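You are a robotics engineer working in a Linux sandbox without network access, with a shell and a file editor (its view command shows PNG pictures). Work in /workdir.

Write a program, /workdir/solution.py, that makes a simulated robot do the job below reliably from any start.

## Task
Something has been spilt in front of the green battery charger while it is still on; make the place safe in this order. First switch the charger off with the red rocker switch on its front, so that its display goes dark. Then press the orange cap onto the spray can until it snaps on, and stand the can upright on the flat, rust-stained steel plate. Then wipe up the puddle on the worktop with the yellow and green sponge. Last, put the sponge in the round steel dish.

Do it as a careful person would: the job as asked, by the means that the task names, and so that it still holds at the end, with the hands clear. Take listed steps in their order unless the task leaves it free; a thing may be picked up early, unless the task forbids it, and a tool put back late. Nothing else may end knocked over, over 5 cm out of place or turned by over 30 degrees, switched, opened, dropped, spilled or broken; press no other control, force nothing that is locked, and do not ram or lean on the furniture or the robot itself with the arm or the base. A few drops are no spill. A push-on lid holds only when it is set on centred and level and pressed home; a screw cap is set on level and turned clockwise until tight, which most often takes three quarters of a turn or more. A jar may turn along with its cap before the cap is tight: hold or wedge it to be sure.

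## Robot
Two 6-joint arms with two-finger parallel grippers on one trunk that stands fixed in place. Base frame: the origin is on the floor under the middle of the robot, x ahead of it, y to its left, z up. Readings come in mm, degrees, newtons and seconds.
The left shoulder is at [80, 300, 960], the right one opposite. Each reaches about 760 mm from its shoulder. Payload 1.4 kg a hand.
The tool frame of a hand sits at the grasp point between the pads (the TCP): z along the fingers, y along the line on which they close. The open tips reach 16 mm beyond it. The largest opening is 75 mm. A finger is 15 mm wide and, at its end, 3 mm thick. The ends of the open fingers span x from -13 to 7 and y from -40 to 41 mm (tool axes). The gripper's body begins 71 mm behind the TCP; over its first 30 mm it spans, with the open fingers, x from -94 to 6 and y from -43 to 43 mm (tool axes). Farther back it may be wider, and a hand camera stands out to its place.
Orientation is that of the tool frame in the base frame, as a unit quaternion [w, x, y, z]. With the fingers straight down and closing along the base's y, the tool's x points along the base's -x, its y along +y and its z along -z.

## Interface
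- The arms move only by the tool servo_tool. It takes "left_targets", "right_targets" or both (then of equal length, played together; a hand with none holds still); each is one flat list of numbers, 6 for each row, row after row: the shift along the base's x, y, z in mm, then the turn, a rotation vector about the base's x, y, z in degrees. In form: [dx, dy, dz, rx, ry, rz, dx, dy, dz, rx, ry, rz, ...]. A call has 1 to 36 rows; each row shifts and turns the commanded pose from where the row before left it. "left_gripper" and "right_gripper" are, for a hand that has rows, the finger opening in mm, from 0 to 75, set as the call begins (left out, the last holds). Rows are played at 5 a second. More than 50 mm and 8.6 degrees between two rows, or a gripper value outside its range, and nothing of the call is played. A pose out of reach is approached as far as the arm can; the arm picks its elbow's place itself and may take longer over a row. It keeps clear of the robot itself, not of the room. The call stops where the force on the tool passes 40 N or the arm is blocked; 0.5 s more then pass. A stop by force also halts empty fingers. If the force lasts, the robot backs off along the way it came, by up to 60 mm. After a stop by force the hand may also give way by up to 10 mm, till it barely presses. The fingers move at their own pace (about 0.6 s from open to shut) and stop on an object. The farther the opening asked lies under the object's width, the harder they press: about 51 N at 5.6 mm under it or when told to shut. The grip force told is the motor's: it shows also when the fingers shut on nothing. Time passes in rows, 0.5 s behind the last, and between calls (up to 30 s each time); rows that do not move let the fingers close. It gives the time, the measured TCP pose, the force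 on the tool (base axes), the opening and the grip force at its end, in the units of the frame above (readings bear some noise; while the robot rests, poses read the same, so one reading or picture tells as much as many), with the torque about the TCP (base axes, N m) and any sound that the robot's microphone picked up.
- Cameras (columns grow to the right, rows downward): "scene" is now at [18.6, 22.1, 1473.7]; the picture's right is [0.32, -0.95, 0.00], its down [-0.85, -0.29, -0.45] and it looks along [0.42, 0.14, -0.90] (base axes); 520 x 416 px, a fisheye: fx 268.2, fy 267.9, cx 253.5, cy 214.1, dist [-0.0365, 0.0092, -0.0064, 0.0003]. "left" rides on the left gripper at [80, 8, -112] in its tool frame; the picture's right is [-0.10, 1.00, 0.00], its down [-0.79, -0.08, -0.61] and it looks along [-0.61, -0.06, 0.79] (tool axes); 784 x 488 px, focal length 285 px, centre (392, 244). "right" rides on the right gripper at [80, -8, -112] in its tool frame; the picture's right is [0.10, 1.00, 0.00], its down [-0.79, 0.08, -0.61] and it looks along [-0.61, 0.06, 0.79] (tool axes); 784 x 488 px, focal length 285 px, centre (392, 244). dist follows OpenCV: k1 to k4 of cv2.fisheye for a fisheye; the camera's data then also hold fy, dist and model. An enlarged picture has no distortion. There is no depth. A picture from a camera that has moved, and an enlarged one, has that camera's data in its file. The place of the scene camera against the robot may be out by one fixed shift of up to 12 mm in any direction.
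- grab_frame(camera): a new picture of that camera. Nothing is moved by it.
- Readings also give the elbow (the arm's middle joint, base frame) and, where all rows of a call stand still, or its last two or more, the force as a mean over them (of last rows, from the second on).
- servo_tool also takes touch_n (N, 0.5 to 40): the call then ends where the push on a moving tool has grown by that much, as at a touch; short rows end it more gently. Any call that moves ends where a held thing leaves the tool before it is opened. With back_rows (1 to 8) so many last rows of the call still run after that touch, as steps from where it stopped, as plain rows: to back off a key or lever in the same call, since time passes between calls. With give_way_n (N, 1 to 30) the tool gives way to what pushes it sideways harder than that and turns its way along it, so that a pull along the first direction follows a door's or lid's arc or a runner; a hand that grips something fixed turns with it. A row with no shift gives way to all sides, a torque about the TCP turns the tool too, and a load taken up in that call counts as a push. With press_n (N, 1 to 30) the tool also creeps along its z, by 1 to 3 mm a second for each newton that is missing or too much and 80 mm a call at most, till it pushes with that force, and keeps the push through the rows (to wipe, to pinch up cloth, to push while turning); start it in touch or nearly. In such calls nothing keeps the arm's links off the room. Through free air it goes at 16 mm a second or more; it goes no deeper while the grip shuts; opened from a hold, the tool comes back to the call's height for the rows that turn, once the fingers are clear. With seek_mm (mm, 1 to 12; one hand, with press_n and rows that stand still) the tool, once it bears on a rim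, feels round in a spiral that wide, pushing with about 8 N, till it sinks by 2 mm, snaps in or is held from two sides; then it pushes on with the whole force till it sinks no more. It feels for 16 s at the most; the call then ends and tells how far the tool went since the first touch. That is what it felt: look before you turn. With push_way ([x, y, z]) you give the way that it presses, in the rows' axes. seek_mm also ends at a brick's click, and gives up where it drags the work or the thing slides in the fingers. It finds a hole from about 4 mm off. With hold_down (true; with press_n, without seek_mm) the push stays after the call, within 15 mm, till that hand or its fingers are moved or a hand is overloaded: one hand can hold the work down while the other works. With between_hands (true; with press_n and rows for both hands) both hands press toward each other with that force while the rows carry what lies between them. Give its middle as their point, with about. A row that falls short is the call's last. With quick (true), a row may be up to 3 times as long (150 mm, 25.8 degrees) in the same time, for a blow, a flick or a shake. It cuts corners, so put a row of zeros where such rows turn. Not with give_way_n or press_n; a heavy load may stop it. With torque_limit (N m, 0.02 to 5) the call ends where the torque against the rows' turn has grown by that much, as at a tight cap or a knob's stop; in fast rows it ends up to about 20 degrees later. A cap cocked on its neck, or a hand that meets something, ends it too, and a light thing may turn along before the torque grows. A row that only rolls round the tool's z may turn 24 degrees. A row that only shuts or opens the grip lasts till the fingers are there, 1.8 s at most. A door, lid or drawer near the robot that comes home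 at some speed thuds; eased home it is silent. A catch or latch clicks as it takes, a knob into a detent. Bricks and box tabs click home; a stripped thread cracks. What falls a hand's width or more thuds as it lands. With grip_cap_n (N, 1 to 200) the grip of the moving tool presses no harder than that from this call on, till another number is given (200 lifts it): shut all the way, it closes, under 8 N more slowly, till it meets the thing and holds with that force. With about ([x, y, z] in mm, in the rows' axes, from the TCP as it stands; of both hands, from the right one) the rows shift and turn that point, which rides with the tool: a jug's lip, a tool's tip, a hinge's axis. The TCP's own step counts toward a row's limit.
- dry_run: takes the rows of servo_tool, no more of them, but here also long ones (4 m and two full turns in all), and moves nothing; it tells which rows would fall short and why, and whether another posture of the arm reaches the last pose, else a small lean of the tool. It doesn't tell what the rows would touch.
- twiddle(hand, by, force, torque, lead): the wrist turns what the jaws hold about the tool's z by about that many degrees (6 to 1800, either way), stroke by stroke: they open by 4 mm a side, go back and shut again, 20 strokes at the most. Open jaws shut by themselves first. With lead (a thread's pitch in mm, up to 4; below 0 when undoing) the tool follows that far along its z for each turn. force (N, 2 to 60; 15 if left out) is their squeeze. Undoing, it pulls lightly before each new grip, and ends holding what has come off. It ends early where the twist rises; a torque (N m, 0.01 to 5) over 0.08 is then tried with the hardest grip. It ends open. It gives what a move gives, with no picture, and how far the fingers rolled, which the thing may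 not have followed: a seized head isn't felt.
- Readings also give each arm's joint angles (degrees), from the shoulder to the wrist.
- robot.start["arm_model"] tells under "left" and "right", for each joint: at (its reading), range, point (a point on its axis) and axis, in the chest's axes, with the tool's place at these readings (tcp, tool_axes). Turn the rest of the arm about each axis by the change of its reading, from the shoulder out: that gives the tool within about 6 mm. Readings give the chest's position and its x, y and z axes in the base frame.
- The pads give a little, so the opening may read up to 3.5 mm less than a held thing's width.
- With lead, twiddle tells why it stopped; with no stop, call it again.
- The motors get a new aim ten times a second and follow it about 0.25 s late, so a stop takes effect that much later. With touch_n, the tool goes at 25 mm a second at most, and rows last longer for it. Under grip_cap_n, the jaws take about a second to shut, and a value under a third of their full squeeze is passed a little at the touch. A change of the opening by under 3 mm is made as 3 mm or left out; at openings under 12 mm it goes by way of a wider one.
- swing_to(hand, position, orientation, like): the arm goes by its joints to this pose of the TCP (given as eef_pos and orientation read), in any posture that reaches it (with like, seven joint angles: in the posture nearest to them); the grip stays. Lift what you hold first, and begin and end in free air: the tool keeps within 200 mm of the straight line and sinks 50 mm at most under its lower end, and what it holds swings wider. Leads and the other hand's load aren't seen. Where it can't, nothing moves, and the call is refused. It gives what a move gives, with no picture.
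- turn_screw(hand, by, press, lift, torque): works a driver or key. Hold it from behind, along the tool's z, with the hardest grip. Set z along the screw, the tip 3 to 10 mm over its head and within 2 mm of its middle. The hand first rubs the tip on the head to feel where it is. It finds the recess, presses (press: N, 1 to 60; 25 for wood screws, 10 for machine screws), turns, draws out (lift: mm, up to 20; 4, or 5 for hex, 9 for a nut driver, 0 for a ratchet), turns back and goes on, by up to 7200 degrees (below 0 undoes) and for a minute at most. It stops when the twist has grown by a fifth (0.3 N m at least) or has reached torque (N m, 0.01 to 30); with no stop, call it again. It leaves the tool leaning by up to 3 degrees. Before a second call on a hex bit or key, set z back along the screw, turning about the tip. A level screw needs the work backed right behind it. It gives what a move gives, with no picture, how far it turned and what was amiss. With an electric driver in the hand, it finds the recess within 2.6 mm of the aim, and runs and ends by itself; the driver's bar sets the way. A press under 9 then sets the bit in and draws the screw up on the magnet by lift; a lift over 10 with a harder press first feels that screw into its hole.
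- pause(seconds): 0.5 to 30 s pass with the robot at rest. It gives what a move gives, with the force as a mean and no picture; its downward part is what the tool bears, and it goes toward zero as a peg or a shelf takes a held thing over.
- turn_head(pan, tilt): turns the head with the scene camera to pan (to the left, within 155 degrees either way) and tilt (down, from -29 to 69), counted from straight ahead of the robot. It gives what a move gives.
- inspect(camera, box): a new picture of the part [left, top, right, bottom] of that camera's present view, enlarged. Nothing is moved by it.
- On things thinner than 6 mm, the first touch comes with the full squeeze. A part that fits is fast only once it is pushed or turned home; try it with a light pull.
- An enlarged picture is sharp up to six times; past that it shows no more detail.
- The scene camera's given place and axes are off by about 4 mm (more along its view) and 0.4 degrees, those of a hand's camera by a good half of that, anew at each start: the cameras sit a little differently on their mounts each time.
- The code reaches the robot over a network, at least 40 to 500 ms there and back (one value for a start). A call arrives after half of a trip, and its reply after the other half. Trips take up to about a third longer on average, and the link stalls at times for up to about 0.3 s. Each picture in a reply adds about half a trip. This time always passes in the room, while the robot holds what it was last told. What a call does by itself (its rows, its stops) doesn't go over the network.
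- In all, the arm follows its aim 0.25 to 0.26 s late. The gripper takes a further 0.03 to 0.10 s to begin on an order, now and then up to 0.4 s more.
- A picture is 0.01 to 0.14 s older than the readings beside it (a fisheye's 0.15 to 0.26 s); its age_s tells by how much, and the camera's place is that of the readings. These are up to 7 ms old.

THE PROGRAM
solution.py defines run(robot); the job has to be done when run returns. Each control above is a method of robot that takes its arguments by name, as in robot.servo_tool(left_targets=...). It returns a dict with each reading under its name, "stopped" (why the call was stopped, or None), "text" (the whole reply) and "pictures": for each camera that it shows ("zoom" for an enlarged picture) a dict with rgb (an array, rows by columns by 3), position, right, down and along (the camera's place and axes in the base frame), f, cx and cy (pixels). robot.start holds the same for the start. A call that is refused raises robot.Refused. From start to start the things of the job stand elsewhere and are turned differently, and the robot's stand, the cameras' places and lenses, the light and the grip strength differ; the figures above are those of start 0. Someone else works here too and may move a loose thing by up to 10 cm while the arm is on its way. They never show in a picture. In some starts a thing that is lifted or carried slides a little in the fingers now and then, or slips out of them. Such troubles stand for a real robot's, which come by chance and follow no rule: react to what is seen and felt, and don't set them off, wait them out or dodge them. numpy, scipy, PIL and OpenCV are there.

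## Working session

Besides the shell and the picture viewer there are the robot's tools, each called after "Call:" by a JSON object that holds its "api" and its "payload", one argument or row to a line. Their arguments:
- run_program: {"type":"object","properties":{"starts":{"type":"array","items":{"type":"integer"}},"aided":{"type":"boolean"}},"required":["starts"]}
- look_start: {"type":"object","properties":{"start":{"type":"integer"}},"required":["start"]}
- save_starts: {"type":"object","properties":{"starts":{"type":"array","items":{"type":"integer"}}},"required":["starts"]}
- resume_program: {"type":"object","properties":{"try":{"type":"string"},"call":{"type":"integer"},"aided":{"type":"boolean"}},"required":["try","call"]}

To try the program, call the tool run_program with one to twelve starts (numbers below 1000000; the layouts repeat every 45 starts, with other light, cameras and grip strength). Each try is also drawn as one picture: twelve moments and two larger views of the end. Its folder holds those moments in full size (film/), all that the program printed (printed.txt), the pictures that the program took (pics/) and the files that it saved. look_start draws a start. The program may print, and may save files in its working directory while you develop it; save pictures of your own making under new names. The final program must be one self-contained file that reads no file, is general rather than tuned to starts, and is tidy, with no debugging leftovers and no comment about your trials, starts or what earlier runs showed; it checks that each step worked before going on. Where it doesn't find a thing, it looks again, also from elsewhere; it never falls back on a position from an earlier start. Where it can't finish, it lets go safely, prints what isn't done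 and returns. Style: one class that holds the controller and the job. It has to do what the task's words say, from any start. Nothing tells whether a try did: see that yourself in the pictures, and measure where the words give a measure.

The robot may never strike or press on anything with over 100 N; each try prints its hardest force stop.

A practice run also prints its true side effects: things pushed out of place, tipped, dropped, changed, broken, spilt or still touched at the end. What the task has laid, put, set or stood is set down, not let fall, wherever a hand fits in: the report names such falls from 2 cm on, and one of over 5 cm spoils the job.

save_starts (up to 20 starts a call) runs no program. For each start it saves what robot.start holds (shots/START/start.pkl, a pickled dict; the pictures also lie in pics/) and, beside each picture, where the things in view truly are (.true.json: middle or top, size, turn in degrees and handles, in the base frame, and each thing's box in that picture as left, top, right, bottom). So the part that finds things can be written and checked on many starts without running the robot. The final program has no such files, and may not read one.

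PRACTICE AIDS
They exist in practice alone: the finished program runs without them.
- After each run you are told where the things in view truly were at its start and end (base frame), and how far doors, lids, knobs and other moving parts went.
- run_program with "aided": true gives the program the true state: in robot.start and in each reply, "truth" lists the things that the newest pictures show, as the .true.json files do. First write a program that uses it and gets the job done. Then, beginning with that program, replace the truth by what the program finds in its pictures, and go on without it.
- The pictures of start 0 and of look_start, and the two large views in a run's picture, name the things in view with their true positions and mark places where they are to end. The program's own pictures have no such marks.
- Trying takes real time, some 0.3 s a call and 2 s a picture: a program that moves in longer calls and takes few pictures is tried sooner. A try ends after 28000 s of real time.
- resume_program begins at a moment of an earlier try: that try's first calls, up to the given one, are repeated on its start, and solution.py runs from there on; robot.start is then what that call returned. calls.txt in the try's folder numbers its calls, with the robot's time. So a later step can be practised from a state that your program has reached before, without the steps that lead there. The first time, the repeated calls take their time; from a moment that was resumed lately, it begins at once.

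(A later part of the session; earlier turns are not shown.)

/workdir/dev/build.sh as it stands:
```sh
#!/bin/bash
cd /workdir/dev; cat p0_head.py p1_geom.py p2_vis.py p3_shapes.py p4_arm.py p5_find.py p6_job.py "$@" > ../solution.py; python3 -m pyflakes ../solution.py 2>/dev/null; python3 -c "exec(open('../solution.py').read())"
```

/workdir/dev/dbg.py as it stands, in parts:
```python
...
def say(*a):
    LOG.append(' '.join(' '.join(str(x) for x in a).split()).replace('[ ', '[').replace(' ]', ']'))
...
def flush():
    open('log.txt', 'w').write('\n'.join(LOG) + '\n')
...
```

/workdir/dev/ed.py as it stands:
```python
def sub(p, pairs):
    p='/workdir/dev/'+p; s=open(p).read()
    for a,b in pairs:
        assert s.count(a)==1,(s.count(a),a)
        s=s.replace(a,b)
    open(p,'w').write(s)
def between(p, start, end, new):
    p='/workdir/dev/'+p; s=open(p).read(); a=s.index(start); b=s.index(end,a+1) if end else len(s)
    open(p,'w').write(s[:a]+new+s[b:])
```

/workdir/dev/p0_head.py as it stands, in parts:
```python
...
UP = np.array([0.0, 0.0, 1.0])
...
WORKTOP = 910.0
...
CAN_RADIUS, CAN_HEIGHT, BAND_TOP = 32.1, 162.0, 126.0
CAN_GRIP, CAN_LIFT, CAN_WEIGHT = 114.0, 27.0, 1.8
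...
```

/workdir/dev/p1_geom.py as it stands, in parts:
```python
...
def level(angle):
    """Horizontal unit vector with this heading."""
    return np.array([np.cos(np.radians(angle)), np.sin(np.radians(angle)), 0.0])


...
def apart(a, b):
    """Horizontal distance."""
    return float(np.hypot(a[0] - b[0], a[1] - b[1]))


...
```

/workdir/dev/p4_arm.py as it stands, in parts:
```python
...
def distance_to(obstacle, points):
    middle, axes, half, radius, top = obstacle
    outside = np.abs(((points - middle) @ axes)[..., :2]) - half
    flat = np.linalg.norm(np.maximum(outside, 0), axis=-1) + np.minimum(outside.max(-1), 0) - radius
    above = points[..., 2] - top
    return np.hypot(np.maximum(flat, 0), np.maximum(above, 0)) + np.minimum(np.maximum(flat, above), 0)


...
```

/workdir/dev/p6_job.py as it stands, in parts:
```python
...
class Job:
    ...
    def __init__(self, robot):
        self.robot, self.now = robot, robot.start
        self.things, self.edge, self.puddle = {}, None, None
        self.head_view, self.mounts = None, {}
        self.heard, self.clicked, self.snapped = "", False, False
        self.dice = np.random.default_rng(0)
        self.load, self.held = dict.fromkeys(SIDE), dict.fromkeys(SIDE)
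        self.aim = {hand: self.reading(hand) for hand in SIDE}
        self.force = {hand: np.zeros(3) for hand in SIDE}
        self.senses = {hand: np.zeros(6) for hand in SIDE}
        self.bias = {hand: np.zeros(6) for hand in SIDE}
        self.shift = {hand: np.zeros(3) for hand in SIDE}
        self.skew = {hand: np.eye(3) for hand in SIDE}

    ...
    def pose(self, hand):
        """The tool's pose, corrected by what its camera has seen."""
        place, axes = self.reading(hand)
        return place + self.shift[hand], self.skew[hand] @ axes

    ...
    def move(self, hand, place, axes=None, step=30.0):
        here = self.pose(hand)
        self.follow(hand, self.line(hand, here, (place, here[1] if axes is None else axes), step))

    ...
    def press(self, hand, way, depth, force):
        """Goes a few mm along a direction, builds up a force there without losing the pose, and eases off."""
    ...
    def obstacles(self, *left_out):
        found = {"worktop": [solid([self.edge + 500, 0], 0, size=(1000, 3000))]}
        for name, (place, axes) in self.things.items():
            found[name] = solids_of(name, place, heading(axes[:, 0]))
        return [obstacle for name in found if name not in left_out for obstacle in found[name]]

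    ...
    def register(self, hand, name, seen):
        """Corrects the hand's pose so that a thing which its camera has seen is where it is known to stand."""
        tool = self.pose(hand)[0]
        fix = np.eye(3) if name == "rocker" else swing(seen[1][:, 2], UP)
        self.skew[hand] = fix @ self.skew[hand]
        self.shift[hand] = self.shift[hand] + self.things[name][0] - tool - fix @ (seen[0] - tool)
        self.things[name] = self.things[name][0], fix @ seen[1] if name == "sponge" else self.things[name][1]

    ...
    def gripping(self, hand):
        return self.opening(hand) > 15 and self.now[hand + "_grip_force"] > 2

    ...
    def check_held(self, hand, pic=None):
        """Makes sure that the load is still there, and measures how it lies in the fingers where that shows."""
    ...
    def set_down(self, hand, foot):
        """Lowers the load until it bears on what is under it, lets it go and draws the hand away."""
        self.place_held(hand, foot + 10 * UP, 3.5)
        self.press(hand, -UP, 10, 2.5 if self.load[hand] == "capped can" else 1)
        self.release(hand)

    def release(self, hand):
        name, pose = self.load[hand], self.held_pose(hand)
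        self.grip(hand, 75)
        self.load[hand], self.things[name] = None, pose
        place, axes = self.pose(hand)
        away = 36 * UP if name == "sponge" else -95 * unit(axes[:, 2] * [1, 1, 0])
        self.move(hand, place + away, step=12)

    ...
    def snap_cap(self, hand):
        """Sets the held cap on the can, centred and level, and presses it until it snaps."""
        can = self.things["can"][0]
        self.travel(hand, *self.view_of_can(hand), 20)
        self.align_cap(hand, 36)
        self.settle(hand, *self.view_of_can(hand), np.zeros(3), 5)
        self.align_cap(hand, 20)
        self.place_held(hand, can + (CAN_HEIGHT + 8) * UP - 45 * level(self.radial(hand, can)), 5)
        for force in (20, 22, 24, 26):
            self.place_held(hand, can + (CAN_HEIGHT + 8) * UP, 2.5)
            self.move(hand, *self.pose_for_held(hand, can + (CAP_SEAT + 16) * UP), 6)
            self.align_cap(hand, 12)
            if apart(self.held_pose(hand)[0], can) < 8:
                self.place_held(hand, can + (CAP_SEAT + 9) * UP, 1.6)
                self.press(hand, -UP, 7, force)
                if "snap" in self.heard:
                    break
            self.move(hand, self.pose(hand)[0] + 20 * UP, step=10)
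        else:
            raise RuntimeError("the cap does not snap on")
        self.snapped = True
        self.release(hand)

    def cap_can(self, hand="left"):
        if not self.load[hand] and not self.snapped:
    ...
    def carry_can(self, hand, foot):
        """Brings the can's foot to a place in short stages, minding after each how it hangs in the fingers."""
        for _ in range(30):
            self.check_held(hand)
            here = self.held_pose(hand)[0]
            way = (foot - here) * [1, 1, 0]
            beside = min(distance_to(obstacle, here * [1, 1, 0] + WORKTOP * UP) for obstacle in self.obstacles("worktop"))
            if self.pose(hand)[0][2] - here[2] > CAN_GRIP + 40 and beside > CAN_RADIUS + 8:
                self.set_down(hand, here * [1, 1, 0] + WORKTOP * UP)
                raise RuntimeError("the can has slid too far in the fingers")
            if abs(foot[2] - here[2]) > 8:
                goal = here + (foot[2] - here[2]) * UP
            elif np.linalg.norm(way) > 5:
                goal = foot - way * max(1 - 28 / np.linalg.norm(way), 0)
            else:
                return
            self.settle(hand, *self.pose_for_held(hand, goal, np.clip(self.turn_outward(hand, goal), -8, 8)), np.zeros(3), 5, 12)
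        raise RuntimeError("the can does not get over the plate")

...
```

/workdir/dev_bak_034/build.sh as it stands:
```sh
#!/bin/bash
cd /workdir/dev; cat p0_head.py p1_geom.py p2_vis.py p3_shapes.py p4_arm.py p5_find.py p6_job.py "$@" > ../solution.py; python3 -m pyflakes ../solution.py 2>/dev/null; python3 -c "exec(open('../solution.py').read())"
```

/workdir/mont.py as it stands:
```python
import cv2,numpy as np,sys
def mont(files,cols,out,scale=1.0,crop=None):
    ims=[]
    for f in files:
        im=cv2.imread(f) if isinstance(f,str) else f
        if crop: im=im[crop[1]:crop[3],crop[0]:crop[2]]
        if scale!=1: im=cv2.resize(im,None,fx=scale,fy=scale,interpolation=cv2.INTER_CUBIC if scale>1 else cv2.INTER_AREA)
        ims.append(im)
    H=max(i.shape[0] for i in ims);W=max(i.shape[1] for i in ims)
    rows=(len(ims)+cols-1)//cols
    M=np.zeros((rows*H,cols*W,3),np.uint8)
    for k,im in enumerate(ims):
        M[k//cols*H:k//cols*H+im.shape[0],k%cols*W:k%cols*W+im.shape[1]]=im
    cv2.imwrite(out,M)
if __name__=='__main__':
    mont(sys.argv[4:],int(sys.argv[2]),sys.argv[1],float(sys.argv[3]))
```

```bash
cd /workdir && sed -n 68,86p runs/036_start119/log.txt | cut -c1-200; python3 mont.py v/m1.png 3 0.7 runs/036_start119/fit3[6789]_cappedcan.jpg runs/036_start119/fit40_cappedcan.jpg; grep -n "thud" runs/036*/log.txt | cut -c1-200
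```

```text
t117 take_can/travel n14 [257.9 -276.3 -84.] > [496.2 248.2 1027.1] op75 g0 SETTLE x1 w9 miss [-1.2 -1.8 -3.1 0.2 0.6 0.1] bias [2.7 0.2 4.5]
RECHECK sc32 sight/recheck plate: unseen;
fit33_cappedcan take_can/sight d [13.6 5.8 -5.] rot [-0.1 0.6 -2.4] share 0.91 shift [ 0.2 4.4 -9.9] skew [ 1.8 3.5 -0. ]
t120 stand_can/take_can n7 [59. 0.2 -6.9] > [542.7 238.6 1027.3] op75 g0
t121 stand_can/take_can n4 [-0.5 -0.4 -3.3] > [542.3 239.5 1023.9] op75 g0 SETTLE x2 w3 miss [ 0.1 -1.5 0.1 -0.3 -0.4 -0.2] bias [ 2.4 -0.3 1.5]
RECHECK sc34 sight/recheck plate: 0mm 0.70;
fit35_cappedcan take_can/sight d [-3.8 -1.5 0.1] rot [0.1 0. -0.] share 0.82 shift [ 3.9  5.9 -10.1] skew [ 1.8 3.5 -0. ]
t124 stand_can/take_can n7 [47.1 -12. -0.2] > [592.7 229.4 1024.9] op75 g0 SETTLE x1 w2.2 miss [ 0.8 -0.4 -0.9 -0.3 -0.3 0. ] bias [ 2.4 -0.3 1.5]
t126 take_up/grip n5 [0. 0. 0.] > [593.1 228.2 1024.7] op65 g53
t127 stand_can/take_can n2 [4.7 -1.7 16.3] > [593.6 228.2 1025.6] op65 g52
t129 stand_can/take_can n6 [-1.6 0.1 35.3] > [593.4 228. 1056.4] op64 g53 SETTLE x1 w5 miss [-0.3 0.2 -4.7 0.1 0.1 -0.2] bias [ 2.4 -0.3 1.5]
RECHECK sc36 stand_can/recheck plate: 5mm 0.66;
fit37_cappedcan stand_can/carry_can d [-6. 0.5 -28.4] rot [-0.1 0. -0.3] share 0.95
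t131 stand_can/carry_can n3 [2.6 -0.3 20.9] > [591.8 229.5 1073.2] op64 g53
t132 stand_can/carry_can n2 [3.6 -2. 13.] > [594. 227.5 1077.7] op64 g53 SETTLE x2 w5 miss [ 0.6 0.3 2.4 0. -0.6 -0.1] bias [ 5. -1.9 7.7]
fit38_cappedcan stand_can/carry_can d [0.3 -0.1 0.3] rot [-0.1 0. 0.1] share 0.85
t134 stand_can/carry_can n4 [-5.5 31.5 -3.2] > [593.6 255.4 1072.4] op64 g53
t135 stand_can/carry_can n2 [-2.2 0.3 7.] > [592.5 255.3 1078.3] op64 g54 SETTLE x2 w5 miss [-1.1 0.3 1.8 0.2 -0.3 -0.2] bias [ 3. -1.6 14.6]
fit39_cappedcan stand_can/carry_can d [-0. -0.1 0.4] rot [-0.1 0. -0.1] share 0.83
```

View /workdir/v/m1.png

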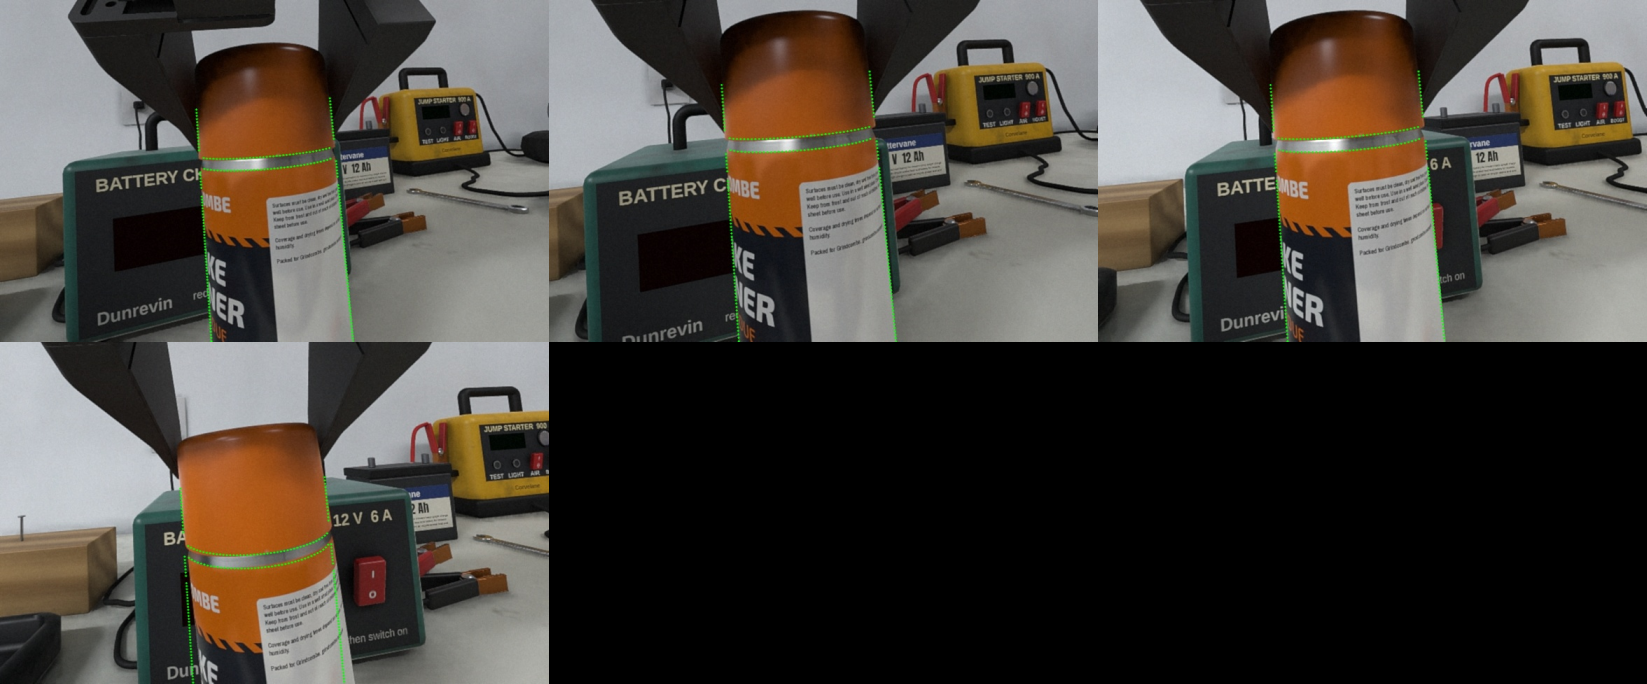

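```bash
cd /workdir && cat > dev/an41.py <<'E'
import glob,re,numpy as np,collections
R=collections.defaultdict(list)
for d in sorted(glob.glob('runs/03[1-9]_start*')):
    try: L=open(d+'/log.txt').read().split('\n')
    except OSError: continue
    prev={}
    for l in L:
        m=re.match(r'fit\d+_(\w+) (\S+) d \[([^\]]*)\].* shift \[([^\]]*)\]',l)
        if m:
            dd=np.array([float(x) for x in m[3].split()]); sh=np.array([float(x) for x in m[4].split()])
            h='r' if m[1]=='sponge' else 'l'
            first=prev.get(h,(None,))[0]!=m[1]
            jump=np.linalg.norm((sh-prev.get(h,(0,np.zeros(3)))[1])[:2])
            R[m[1],first].append((np.linalg.norm(dd[:2]),jump,np.linalg.norm(sh[:2])))
            prev[h]=m[1],sh
for k,v in R.items():
    v=np.array(v); print(k,len(v),'d',np.percentile(v[:,0],[50,90,97,100]).round(),'jump',np.percentile(v[:,1],[50,90,97,100]).round(),'shift',np.percentile(v[:,2],[50,90,97,100]).round())
E
python3 dev/an41.py
```

```text
('rocker', True) 66 d [11. 22. 23. 35.] jump [11. 22. 23. 35.] shift [11. 22. 23. 35.]
('rocker', False) 70 d [ 4.  6.  7. 26.] jump [ 4.  7.  7. 10.] shift [10. 25. 25. 39.]
('cap', True) 66 d [ 7. 12. 20. 31.] jump [ 6. 10. 16. 32.] shift [11. 16. 20. 26.]
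('cap', False) 132 d [2. 4. 5. 5.] jump [2. 4. 5. 5.] shift [10. 16. 20. 23.]
('can', True) 65 d [ 7. 11. 15. 27.] jump [ 7. 11. 14. 17.] shift [10. 19. 28. 28.]
('can', False) 143 d [ 2.  6. 12. 18.] jump [ 2.  6. 13. 25.] shift [11. 19. 22. 29.]
('cappedcan', True) 63 d [ 9. 13. 14. 15.] jump [ 9. 13. 14. 15.] shift [ 9. 18. 26. 27.]
('cappedcan', False) 65 d [4. 5. 6. 6.] jump [4. 5. 6. 6.] shift [ 9. 16. 25. 26.]
('sponge', True) 62 d [10. 18. 21. 30.] jump [ 9. 16. 19. 21.] shift [ 9. 16. 19. 21.]
('sponge', False) 220 d [ 1.  3. 10. 19.] jump [ 1.  3.  5. 10.] shift [10. 17. 18. 22.]
```

```bash
cd /workdir && cat > /tmp/e4.py <<'E'
exec(open('/workdir/dev/ed.py').read())
sub('p6_job.py',[
('''        self.heard, self.clicked, self.snapped = "", False, False
''','''        self.heard, self.clicked, self.snapped = "", False, False
        self.confirmed, self.slide_limit = {"rocker"}, 20
'''),
('''        tool = self.pose(hand)[0]
        fix = np.eye(3)''','''        if apart(seen[0], self.things[name][0]) > 22 and name not in self.confirmed:
            self.confirmed.add(name)
            raise RuntimeError(f"the {name} may have been moved")
        tool = self.pose(hand)[0]
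        fix = np.eye(3)'''),
('self.now[hand + "_grip_force"] > 2','self.now[hand + "_grip_force"] > 1.2'),
('''            if self.pose(hand)[0][2] - here[2] > CAN_GRIP + 40 and beside > CAN_RADIUS + 8:
                self.set_down(hand, here * [1, 1, 0] + WORKTOP * UP)
                raise RuntimeError("the can has slid too far in the fingers")
''','''            if self.pose(hand)[0][2] - here[2] > CAN_GRIP + self.slide_limit and beside > CAN_RADIUS + 8:
                self.slide_limit += 10
                self.press(hand, -UP, max(here[2] - WORKTOP, 1), 2.5)
                self.release(hand)
                raise RuntimeError("the can has slid down in the fingers")
'''),
('''        self.move(hand, self.pose(hand)[0] + 20 * UP, step=10)
        self.check_held(hand)

    def take_sponge''','''        self.move(hand, self.pose(hand)[0] + 20 * UP, step=10)
        if not self.gripping(hand):
            self.move(hand, place, step=10)
            self.release(hand)
            raise RuntimeError("the fingers have no good hold of the sponge")

    def take_sponge'''),
])
E
python3 /tmp/e4.py; cat > dev/fake.py <<'E'

class Fake(Dbg):
    """Believes a thing to stand where it does not, as if it had been moved just after the survey."""
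    def __init__(self, robot):
        super().__init__(robot)
        self.r = np.random.default_rng(int(robot.start['pictures']['scene']['rgb'].sum()))
        self.todo = {'cap_can': [['cap'], ['can']][self.r.integers(2)], 'stand_can': [['capped can'], ['plate']][self.r.integers(2)], 'wipe': [['sponge'], ['sponge'], ['dish']][self.r.integers(3)]}
    def survey(self, *a):
        super().survey(*a)
        step = traceback.extract_stack()[-2].name
        for name in self.todo.pop(step, []):
            rad = {'cap': 33, 'can': 33, 'capped can': 33, 'sponge': 50, 'dish': 75, 'plate': 75}[name]
            for _ in range(300):
                d = self.r.uniform(30, 100) * level(self.r.uniform(0, 360)); p = self.things[name][0] + d
                if self.edge + rad < p[0] < 700 and abs(p[1]) < 430 and min(distance_to(o, p) for o in self.obstacles('worktop', name)) > rad + 25:
                    self.things[name] = p, self.things[name][1]; say('FAKE', name, d); print('FAKE', name, d); break
def run(robot):
    try: Fake(robot).run()
    finally: flush()
E
dev/build.sh dbg.py fake.py
```

```text
(no output)
```

Call:
{"api": "run_program", "payload": {
  "starts": [1,5,9,14,20,26,29,40]
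}}

```text
start 1: the program ran to its end; ended at 276 s after 193 calls; force stops 0; side effects: none; picture: runs/037_start1/film.png
truly, at the start (base frame, mm): charger switch middle [669.0, 180.0, 979.0], turned to 12.0 degrees (shut -12.0, open 12.0); brake cleaner can middle [560.0, 242.0, 991.0], turned 26.0 degrees; steel plate middle [540.0, 380.0, 916.0], turned -1.0 degrees; sponge middle [510.0, -319.0, 926.0]; steel parts dish middle [660.0, -280.0, 931.0], turned -90.0 degrees; lid middle [550.0, 140.0, 933.0], turned -90.0 degrees; battery charger middle [750.0, 240.0, 997.0], turned -90.0 degrees; seventh drawer middle [660.0, 49.0, 757.0], slid to 0.0 (shut 0.0, open 420.0); red charger lead middle [767.0, 187.0, 921.0]; black charger lead middle [780.0, 236.0, 915.0]; socket case lid middle [621.0, 634.0, 920.0], turned to -0.0 degrees (shut 180.0, open 0.0); sixth drawer middle [660.0, 580.0, 757.0], slid to 0.0 (shut 0.0, open 420.0); eighth drawer middle [660.0, -505.0, 757.0], slid to 0.0 (shut 0.0, open 420.0); black charger clamp middle [755.0, 33.0, 919.0], turned 180.0 degrees
truly, at the end (base frame, mm): charger switch middle [669.0, 180.0, 977.0], turned to -12.0 degrees (shut -12.0, open 12.0); brake cleaner can middle [539.0, 387.0, 1003.0], turned 30.0 degrees; steel plate middle [540.0, 380.0, 916.0], turned -2.0 degrees; sponge middle [667.0, -279.0, 940.0]; steel parts dish middle [660.0, -280.0, 931.0], turned -90.0 degrees; lid middle [539.0, 387.0, 1075.0], turned -66.0 degrees; socket case lid middle [621.0, 634.0, 920.0], turned to -0.0 degrees (shut 180.0, open 0.0)
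truly, parts that move: charger switch turns from -12 (shut) to 12 (open) degrees: 12 at the start, -12 to 12 on the way, -12 at the end; seventh drawer slides from 0 (shut) to 420 (open) mm: 0 at the start, 0 to 0 on the way, 0 at the end; socket case lid turns from 180 (shut) to 0 (open) degrees: -0 at the start, -0 to -0 on the way, -0 at the end; sixth drawer slides from 0 (shut) to 420 (open) mm: 0 at the start, 0 to 0 on the way, 0 at the end; eighth drawer slides from 0 (shut) to 420 (open) mm: 0 at the start, 0 to 0 on the way, 0 at the end; nail slides from 0 (shut) to 32 (open) mm: 0 at the start, 0 to 0 on the way, 0 at the end; light button slides from 0 (shut) to 2 (open) mm: -0 at the start, -0 to -0 on the way, -0 at the end; test button slides from 0 (shut) to 2 (open) mm: -0 at the start, -0 to -0 on the way, -0 at the end
FAKE can [46.6 14.5  0. ]
Trouble: the can may have been moved.
FAKE plate [35.3 -7.7  0. ]
FAKE sponge [ 9.5 91.3  0. ]
Trouble: the sponge is not where it was.
The job is done.

start 5: the program ran to its end; ended at 426 s after 222 calls; force stops 0; side effects: none; picture: runs/037_start5/film.png
truly, at the start (base frame, mm): charger switch middle [669.0, 180.0, 979.0], turned to 12.0 degrees (shut -12.0, open 12.0); brake cleaner can middle [544.0, 231.0, 991.0], turned 176.0 degrees; steel plate middle [560.0, 356.0, 916.0], turned -11.0 degrees; sponge middle [505.0, -207.0, 926.0]; steel parts dish middle [665.0, -378.0, 931.0], turned 82.0 degrees; eighth drawer middle [660.0, -505.0, 757.0], slid to 0.0 (shut 0.0, open 420.0); lid middle [550.0, 140.0, 933.0], turned -90.0 degrees; 13 mm wrench middle [816.0, -160.0, 914.0], turned 10.0 degrees; air hose middle [841.0, -325.0, 916.0]
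truly, at the end (base frame, mm): charger switch middle [669.0, 180.0, 977.0], turned to -12.0 degrees (shut -12.0, open 12.0); brake cleaner can middle [568.0, 354.0, 1003.0], turned -174.0 degrees; steel plate middle [560.0, 356.0, 916.0], turned -11.0 degrees; sponge middle [674.0, -378.0, 940.0]; steel parts dish middle [665.0, -378.0, 931.0], turned 82.0 degrees; lid middle [568.0, 354.0, 1075.0], turned -139.0 degrees; socket case lid middle [621.0, 634.0, 920.0], turned to -0.0 degrees (shut 180.0, open 0.0)
truly, parts that move: charger switch turns from -12 (shut) to 12 (open) degrees: 12 at the start, -12 to 12 on the way, -12 at the end; eighth drawer slides from 0 (shut) to 420 (open) mm: 0 at the start, 0 to 0 on the way, 0 at the end; socket case lid turns from 180 (shut) to 0 (open) degrees: -0 at the start, -0 to -0 on the way, -0 at the end; seventh drawer slides from 0 (shut) to 420 (open) mm: 0 at the start, 0 to 0 on the way, 0 at the end; nail slides from 0 (shut) to 32 (open) mm: 0 at the start, 0 to 0 on the way, 0 at the end; sixth drawer slides from 0 (shut) to 420 (open) mm: 0 at the start, 0 to 0 on the way, 0 at the end; boost switch turns from -12 (shut) to 12 (open) degrees: -12 at the start, -12 to -12 on the way, -12 at the end; air switch turns from -12 (shut) to 12 (open) degrees: -12 at the start, -12 to -12 on the way, -12 at the end
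FAKE cap [-54.2 -31.2   0. ]
Trouble: the cap is not where it was.
FAKE capped can [ 26. -85.   0.]
Trouble: the capped can is not where it was.
FAKE sponge [ 64.5 -12.3   0. ]
Trouble: the sponge is not where it was.
The job is done.

start 9: the program ran to its end; ended at 347 s after 227 calls; force stops 0; side effects: none; picture: runs/037_start9/film.png
truly, at the start (base frame, mm): charger switch middle [669.0, 130.0, 979.0], turned to 12.0 degrees (shut -12.0, open 12.0); brake cleaner can middle [587.0, 190.0, 991.0], turned -106.0 degrees; steel plate middle [547.0, 318.0, 916.0], turned -173.0 degrees; sponge middle [566.0, -275.0, 926.0]; steel parts dish middle [634.0, -440.0, 931.0], turned -7.0 degrees; lid middle [550.0, 90.0, 933.0], turned -90.0 degrees; socket case lid middle [621.0, 584.0, 920.0], turned to -0.0 degrees (shut 180.0, open 0.0); sixth drawer middle [660.0, 530.0, 757.0], slid to 0.0 (shut 0.0, open 420.0); battery charger middle [750.0, 190.0, 997.0], turned -90.0 degrees; eighth drawer middle [660.0, -555.0, 757.0], slid to 0.0 (shut 0.0, open 420.0); black charger lead middle [780.0, 186.0, 915.0]; red charger lead middle [767.0, 137.0, 921.0]; seventh drawer middle [660.0, -1.0, 757.0], slid to 0.0 (shut 0.0, open 420.0); 13 mm wrench middle [816.0, -210.0, 914.0], turned 10.0 degrees; air chuck middle [775.0, -542.0, 919.0], turned -180.0 degrees
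truly, at the end (base frame, mm): charger switch middle [669.0, 130.0, 977.0], turned to -12.0 degrees (shut -12.0, open 12.0); brake cleaner can middle [552.0, 320.0, 1003.0], turned -94.0 degrees; steel plate middle [547.0, 318.0, 916.0], turned -173.0 degrees; sponge middle [641.0, -444.0, 940.0]; steel parts dish middle [634.0, -440.0, 931.0], turned -7.0 degrees; lid middle [552.0, 320.0, 1075.0], turned -79.0 degrees; socket case lid middle [621.0, 584.0, 920.0], turned to -0.0 degrees (shut 180.0, open 0.0)
truly, parts that move: charger switch turns from -12 (shut) to 12 (open) degrees: 12 at the start, -12 to 12 on the way, -12 at the end; socket case lid turns from 180 (shut) to 0 (open) degrees: -0 at the start, -0 to -0 on the way, -0 at the end; sixth drawer slides from 0 (shut) to 420 (open) mm: 0 at the start, 0 to 0 on the way, 0 at the end; eighth drawer slides from 0 (shut) to 420 (open) mm: 0 at the start, 0 to 0 on the way, 0 at the end; seventh drawer slides from 0 (shut) to 420 (open) mm: 0 at the start, 0 to 0 on the way, 0 at the end; nail slides from 0 (shut) to 32 (open) mm: 0 at the start, 0 to 0 on the way, 0 at the end; test button slides from 0 (shut) to 2 (open) mm: -0 at the start, -0 to -0 on the way, -0 at the end; boost switch turns from -12 (shut) to 12 (open) degrees: -12 at the start, -12 to -12 on the way, -12 at the end
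FAKE can [-62.    6.1   0. ]
Trouble: the can has been moved.
FAKE capped can [ 29.  -54.8   0. ]
Trouble: the capped can is not where it was.
FAKE dish [-52.6  12.1   0. ]
The job is done.

start 14: the program ran to its end; ended at 332 s after 204 calls; force stops 0; side effects: none; picture: runs/037_start14/film.png
truly, at the start (base frame, mm): charger switch middle [669.0, 130.0, 979.0], turned to 12.0 degrees (shut -12.0, open 12.0); brake cleaner can middle [553.0, 181.0, 991.0], turned -4.0 degrees; steel plate middle [570.0, 315.0, 916.0], turned 0.0 degrees; sponge middle [528.0, -247.0, 926.0]; steel parts dish middle [634.0, -416.0, 931.0], turned -26.0 degrees; lid middle [550.0, 90.0, 933.0], turned -90.0 degrees; socket case lid middle [621.0, 584.0, 920.0], turned to -0.0 degrees (shut 180.0, open 0.0); sixth drawer middle [660.0, 530.0, 757.0], slid to 0.0 (shut 0.0, open 420.0); battery charger middle [750.0, 190.0, 997.0], turned -90.0 degrees; black charger lead middle [780.0, 186.0, 915.0]; red charger lead middle [767.0, 137.0, 921.0]; seventh drawer middle [660.0, -1.0, 757.0], slid to 0.0 (shut 0.0, open 420.0)
truly, at the end (base frame, mm): charger switch middle [669.0, 130.0, 977.0], turned to -12.0 degrees (shut -12.0, open 12.0); brake cleaner can middle [586.0, 319.0, 1003.0], turned 6.0 degrees; steel plate middle [570.0, 315.0, 916.0], turned 0.0 degrees; sponge middle [640.0, -421.0, 940.0]; steel parts dish middle [634.0, -416.0, 931.0], turned -26.0 degrees; lid middle [586.0, 319.0, 1075.0], turned -135.0 degrees; socket case lid middle [621.0, 584.0, 920.0], turned to -0.0 degrees (shut 180.0, open 0.0)
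truly, parts that move: charger switch turns from -12 (shut) to 12 (open) degrees: 12 at the start, -12 to 12 on the way, -12 at the end; socket case lid turns from 180 (shut) to 0 (open) degrees: -0 at the start, -0 to -0 on the way, -0 at the end; sixth drawer slides from 0 (shut) to 420 (open) mm: 0 at the start, 0 to 0 on the way, 0 at the end; seventh drawer slides from 0 (shut) to 420 (open) mm: 0 at the start, 0 to 0 on the way, 0 at the end; nail slides from 0 (shut) to 32 (open) mm: 0 at the start, 0 to 0 on the way, 0 at the end; eighth drawer slides from 0 (shut) to 420 (open) mm: 0 at the start, 0 to 0 on the way, 0 at the end; test button slides from 0 (shut) to 2 (open) mm: -0 at the start, -0 to -0 on the way, -0 at the end; light button slides from 0 (shut) to 2 (open) mm: -0 at the start, -0 to -0 on the way, -0 at the end
FAKE cap [-35.7 -90.9   0. ]
Trouble: the cap is not where it was.
FAKE capped can [46.1  8.8  0. ]
Trouble: the capped can may have been moved.
FAKE dish [-37.6   4.4   0. ]
The job is done.

start 20: the program ran to its end; ended at 311 s after 221 calls; force stops 0; side effects: none; picture: runs/037_start20/film.png
truly, at the start (base frame, mm): charger switch middle [669.0, 180.0, 979.0], turned to 12.0 degrees (shut -12.0, open 12.0); brake cleaner can middle [554.0, 231.0, 991.0], turned 57.0 degrees; steel plate middle [570.0, 365.0, 916.0], turned 0.0 degrees; sponge middle [518.0, -276.0, 926.0]; steel parts dish middle [660.0, -280.0, 931.0], turned -90.0 degrees; lid middle [550.0, 140.0, 933.0], turned -90.0 degrees; battery charger middle [750.0, 240.0, 997.0], turned -90.0 degrees; seventh drawer middle [660.0, 49.0, 757.0], slid to 0.0 (shut 0.0, open 420.0); red charger lead middle [767.0, 187.0, 921.0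]; socket case lid middle [621.0, 634.0, 920.0], turned to -0.0 degrees (shut 180.0, open 0.0); sixth drawer middle [660.0, 580.0, 757.0], slid to 0.0 (shut 0.0, open 420.0); eighth drawer middle [660.0, -505.0, 757.0], slid to 0.0 (shut 0.0, open 420.0); black charger clamp middle [755.0, 33.0, 919.0], turned 180.0 degrees
truly, at the end (base frame, mm): charger switch middle [669.0, 180.0, 977.0], turned to -12.0 degrees (shut -12.0, open 12.0); brake cleaner can middle [579.0, 368.0, 1003.0], turned 74.0 degrees; steel plate middle [570.0, 365.0, 916.0], turned 0.0 degrees; sponge middle [667.0, -285.0, 940.0]; steel parts dish middle [660.0, -280.0, 931.0], turned -90.0 degrees; lid middle [579.0, 368.0, 1075.0], turned -124.0 degrees; socket case lid middle [621.0, 634.0, 920.0], turned to -0.0 degrees (shut 180.0, open 0.0)
truly, parts that move: charger switch turns from -12 (shut) to 12 (open) degrees: 12 at the start, -12 to 12 on the way, -12 at the end; seventh drawer slides from 0 (shut) to 420 (open) mm: 0 at the start, 0 to 0 on the way, 0 at the end; socket case lid turns from 180 (shut) to 0 (open) degrees: -0 at the start, -0 to -0 on the way, -0 at the end; sixth drawer slides from 0 (shut) to 420 (open) mm: 0 at the start, 0 to 0 on the way, 0 at the end; eighth drawer slides from 0 (shut) to 420 (open) mm: 0 at the start, 0 to 0 on the way, 0 at the end; nail slides from 0 (shut) to 32 (open) mm: 0 at the start, 0 to 0 on the way, 0 at the end; air switch turns from -12 (shut) to 12 (open) degrees: -12 at the start, -12 to -12 on the way, -12 at the end; boost switch turns from -12 (shut) to 12 (open) degrees: -12 at the start, -12 to -12 on the way, -12 at the end
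FAKE cap [ 20.4 -80.    0. ]
Trouble: the cap is not where it was.
FAKE capped can [ -9.2 -69.9   0. ]
Trouble: the capped can is not where it was.
FAKE sponge [  4.5 -79.6   0. ]
Trouble: the sponge may have been moved.
The job is done.

start 26: the program ran to its end; ended at 340 s after 212 calls; force stops 0; side effects: none; picture: runs/037_start26/film.png
truly, at the start (base frame, mm): charger switch middle [619.0, 180.0, 979.0], turned to 12.0 degrees (shut -12.0, open 12.0); brake cleaner can middle [540.0, 258.0, 991.0], turned 161.0 degrees; steel plate middle [488.0, 379.0, 916.0], turned -1.0 degrees; sponge middle [533.0, -220.0, 926.0]; steel parts dish middle [606.0, -357.0, 931.0], turned -88.0 degrees; lid middle [500.0, 140.0, 933.0], turned -90.0 degrees; eighth drawer middle [610.0, -505.0, 757.0], slid to 0.0 (shut 0.0, open 420.0); battery charger middle [700.0, 240.0, 997.0], turned -90.0 degrees; seventh drawer middle [610.0, 49.0, 757.0], slid to 0.0 (shut 0.0, open 420.0); red charger lead middle [717.0, 187.0, 921.0]; socket case lid middle [571.0, 634.0, 920.0], turned to -0.0 degrees (shut 180.0, open 0.0); black charger lead middle [730.0, 236.0, 915.0]; sixth drawer middle [610.0, 580.0, 757.0], slid to 0.0 (shut 0.0, open 420.0)
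truly, at the end (base frame, mm): charger switch middle [619.0, 180.0, 977.0], turned to -12.0 degrees (shut -12.0, open 12.0); brake cleaner can middle [472.0, 395.0, 1003.0], turned 178.0 degrees; steel plate middle [488.0, 379.0, 916.0], turned -1.0 degrees; sponge middle [610.0, -364.0, 940.0]; steel parts dish middle [606.0, -357.0, 931.0], turned -88.0 degrees; lid middle [472.0, 395.0, 1075.0], turned -58.0 degrees; socket case lid middle [571.0, 634.0, 920.0], turned to -0.0 degrees (shut 180.0, open 0.0)
truly, parts that move: charger switch turns from -12 (shut) to 12 (open) degrees: 12 at the start, -12 to 12 on the way, -12 at the end; eighth drawer slides from 0 (shut) to 420 (open) mm: 0 at the start, 0 to 0 on the way, 0 at the end; seventh drawer slides from 0 (shut) to 420 (open) mm: 0 at the start, 0 to 0 on the way, 0 at the end; socket case lid turns from 180 (shut) to 0 (open) degrees: -0 at the start, -0 to -0 on the way, -0 at the end; sixth drawer slides from 0 (shut) to 420 (open) mm: 0 at the start, 0 to 0 on the way, 0 at the end; nail slides from 0 (shut) to 32 (open) mm: 0 at the start, 0 to 0 on the way, 0 at the end; test button slides from 0 (shut) to 2 (open) mm: -0 at the start, -0 to -0 on the way, -0 at the end; boost switch turns from -12 (shut) to 12 (open) degrees: -12 at the start, -12 to -12 on the way, -12 at the end
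FAKE cap [-8.5 33.9  0. ]
Trouble: the cap may have been moved.
FAKE plate [32.  33.2  0. ]
Trouble: the plate has been moved.
FAKE sponge [-49.7  43.4   0. ]
Trouble: the sponge may have been moved.
The job is done.

start 29: the program ran to its end; ended at 370 s after 245 calls; force stops 0; side effects: none; picture: runs/037_start29/film.png
truly, at the start (base frame, mm): charger switch middle [669.0, 180.0, 979.0], turned to 12.0 degrees (shut -12.0, open 12.0); brake cleaner can middle [592.0, 223.0, 991.0], turned -178.0 degrees; steel plate middle [570.0, 365.0, 916.0], turned 0.0 degrees; sponge middle [505.0, -302.0, 926.0]; steel parts dish middle [660.0, -280.0, 931.0], turned -90.0 degrees; lid middle [550.0, 140.0, 933.0], turned -90.0 degrees; battery charger middle [750.0, 240.0, 997.0], turned -90.0 degrees; seventh drawer middle [660.0, 49.0, 757.0], slid to 0.0 (shut 0.0, open 420.0); red charger lead middle [767.0, 187.0, 921.0]; black charger lead middle [780.0, 236.0, 915.0]; socket case lid middle [621.0, 634.0, 920.0], turned to -0.0 degrees (shut 180.0, open 0.0); sixth drawer middle [660.0, 580.0, 757.0], slid to 0.0 (shut 0.0, open 420.0); eighth drawer middle [660.0, -505.0, 757.0], slid to 0.0 (shut 0.0, open 420.0); black charger clamp middle [755.0, 33.0, 919.0], turned 180.0 degrees
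truly, at the end (base frame, mm): charger switch middle [669.0, 180.0, 977.0], turned to -12.0 degrees (shut -12.0, open 12.0); brake cleaner can middle [584.0, 373.0, 1003.0], turned -164.0 degrees; steel plate middle [570.0, 365.0, 916.0], turned 0.0 degrees; sponge middle [667.0, -284.0, 940.0]; steel parts dish middle [660.0, -280.0, 931.0], turned -90.0 degrees; lid middle [584.0, 373.0, 1075.0], turned -98.0 degrees
truly, parts that move: charger switch turns from -12 (shut) to 12 (open) degrees: 12 at the start, -12 to 12 on the way, -12 at the end; seventh drawer slides from 0 (shut) to 420 (open) mm: 0 at the start, 0 to 0 on the way, 0 at the end; socket case lid turns from 180 (shut) to 0 (open) degrees: -0 at the start, -0 to -0 on the way, -0 at the end; sixth drawer slides from 0 (shut) to 420 (open) mm: 0 at the start, 0 to 0 on the way, 0 at the end; eighth drawer slides from 0 (shut) to 420 (open) mm: 0 at the start, 0 to 0 on the way, 0 at the end; nail slides from 0 (shut) to 32 (open) mm: 0 at the start, 0 to 0 on the way, 0 at the end; air switch turns from -12 (shut) to 12 (open) degrees: -12 at the start, -12 to -12 on the way, -12 at the end; boost switch turns from -12 (shut) to 12 (open) degrees: -12 at the start, -12 to -12 on the way, -12 at the end
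FAKE can [-42.5  10.8   0. ]
Trouble: the can has been moved.
Trouble: the cap may have been moved.
FAKE capped can [-72.6   8.1   0. ]
Trouble: the capped can may have been moved.
FAKE dish [ -3.4 -32.4   0. ]
Trouble: the dish has been moved.
The job is done.

start 40: the program ran to its end; ended at 327 s after 213 calls; force stops 0; side effects: none; picture: runs/037_start40/film.png
truly, at the start (base frame, mm): charger switch middle [719.0, 230.0, 979.0], turned to 12.0 degrees (shut -12.0, open 12.0); brake cleaner can middle [658.0, 299.0, 991.0], turned -8.0 degrees; steel plate middle [620.0, 415.0, 916.0], turned 0.0 degrees; sponge middle [570.0, -209.0, 926.0]; steel parts dish middle [711.0, -354.0, 931.0], turned -91.0 degrees; lid middle [600.0, 190.0, 933.0], turned -90.0 degrees; eighth drawer middle [710.0, -455.0, 757.0], slid to 0.0 (shut 0.0, open 420.0); seventh drawer middle [710.0, 99.0, 757.0], slid to 0.0 (shut 0.0, open 420.0); battery charger middle [800.0, 290.0, 997.0], turned -90.0 degrees; red charger lead middle [817.0, 237.0, 921.0]
truly, at the end (base frame, mm): charger switch middle [719.0, 230.0, 977.0], turned to -12.0 degrees (shut -12.0, open 12.0); brake cleaner can middle [623.0, 416.0, 1003.0], turned 5.0 degrees; steel plate middle [620.0, 415.0, 916.0], turned 0.0 degrees; sponge middle [715.0, -357.0, 940.0]; steel parts dish middle [711.0, -354.0, 931.0], turned -91.0 degrees; lid middle [623.0, 416.0, 1075.0], turned -66.0 degrees
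truly, parts that move: charger switch turns from -12 (shut) to 12 (open) degrees: 12 at the start, -12 to 12 on the way, -12 at the end; eighth drawer slides from 0 (shut) to 420 (open) mm: 0 at the start, 0 to 0 on the way, 0 at the end; seventh drawer slides from 0 (shut) to 420 (open) mm: 0 at the start, 0 to 0 on the way, 0 at the end; socket case lid turns from 180 (shut) to 0 (open) degrees: -0 at the start, -0 to -0 on the way, -0 at the end; nail slides from 0 (shut) to 32 (open) mm: 0 at the start, 0 to 0 on the way, 0 at the end; sixth drawer slides from 0 (shut) to 420 (open) mm: 0 at the start, 0 to 0 on the way, 0 at the end; air switch turns from -12 (shut) to 12 (open) degrees: -12 at the start, -12 to -12 on the way, -12 at the end; light button slides from 0 (shut) to 2 (open) mm: -0 at the start, -0 to -0 on the way, -0 at the end
FAKE cap [ 17.5 -96.5   0. ]
Trouble: the cap is not where it was.
FAKE plate [-29.3   9.6   0. ]
Trouble: the plate has been moved.
FAKE sponge [ 35.7 -38.2   0. ]
Trouble: the sponge is not where it was.
The job is done.
```

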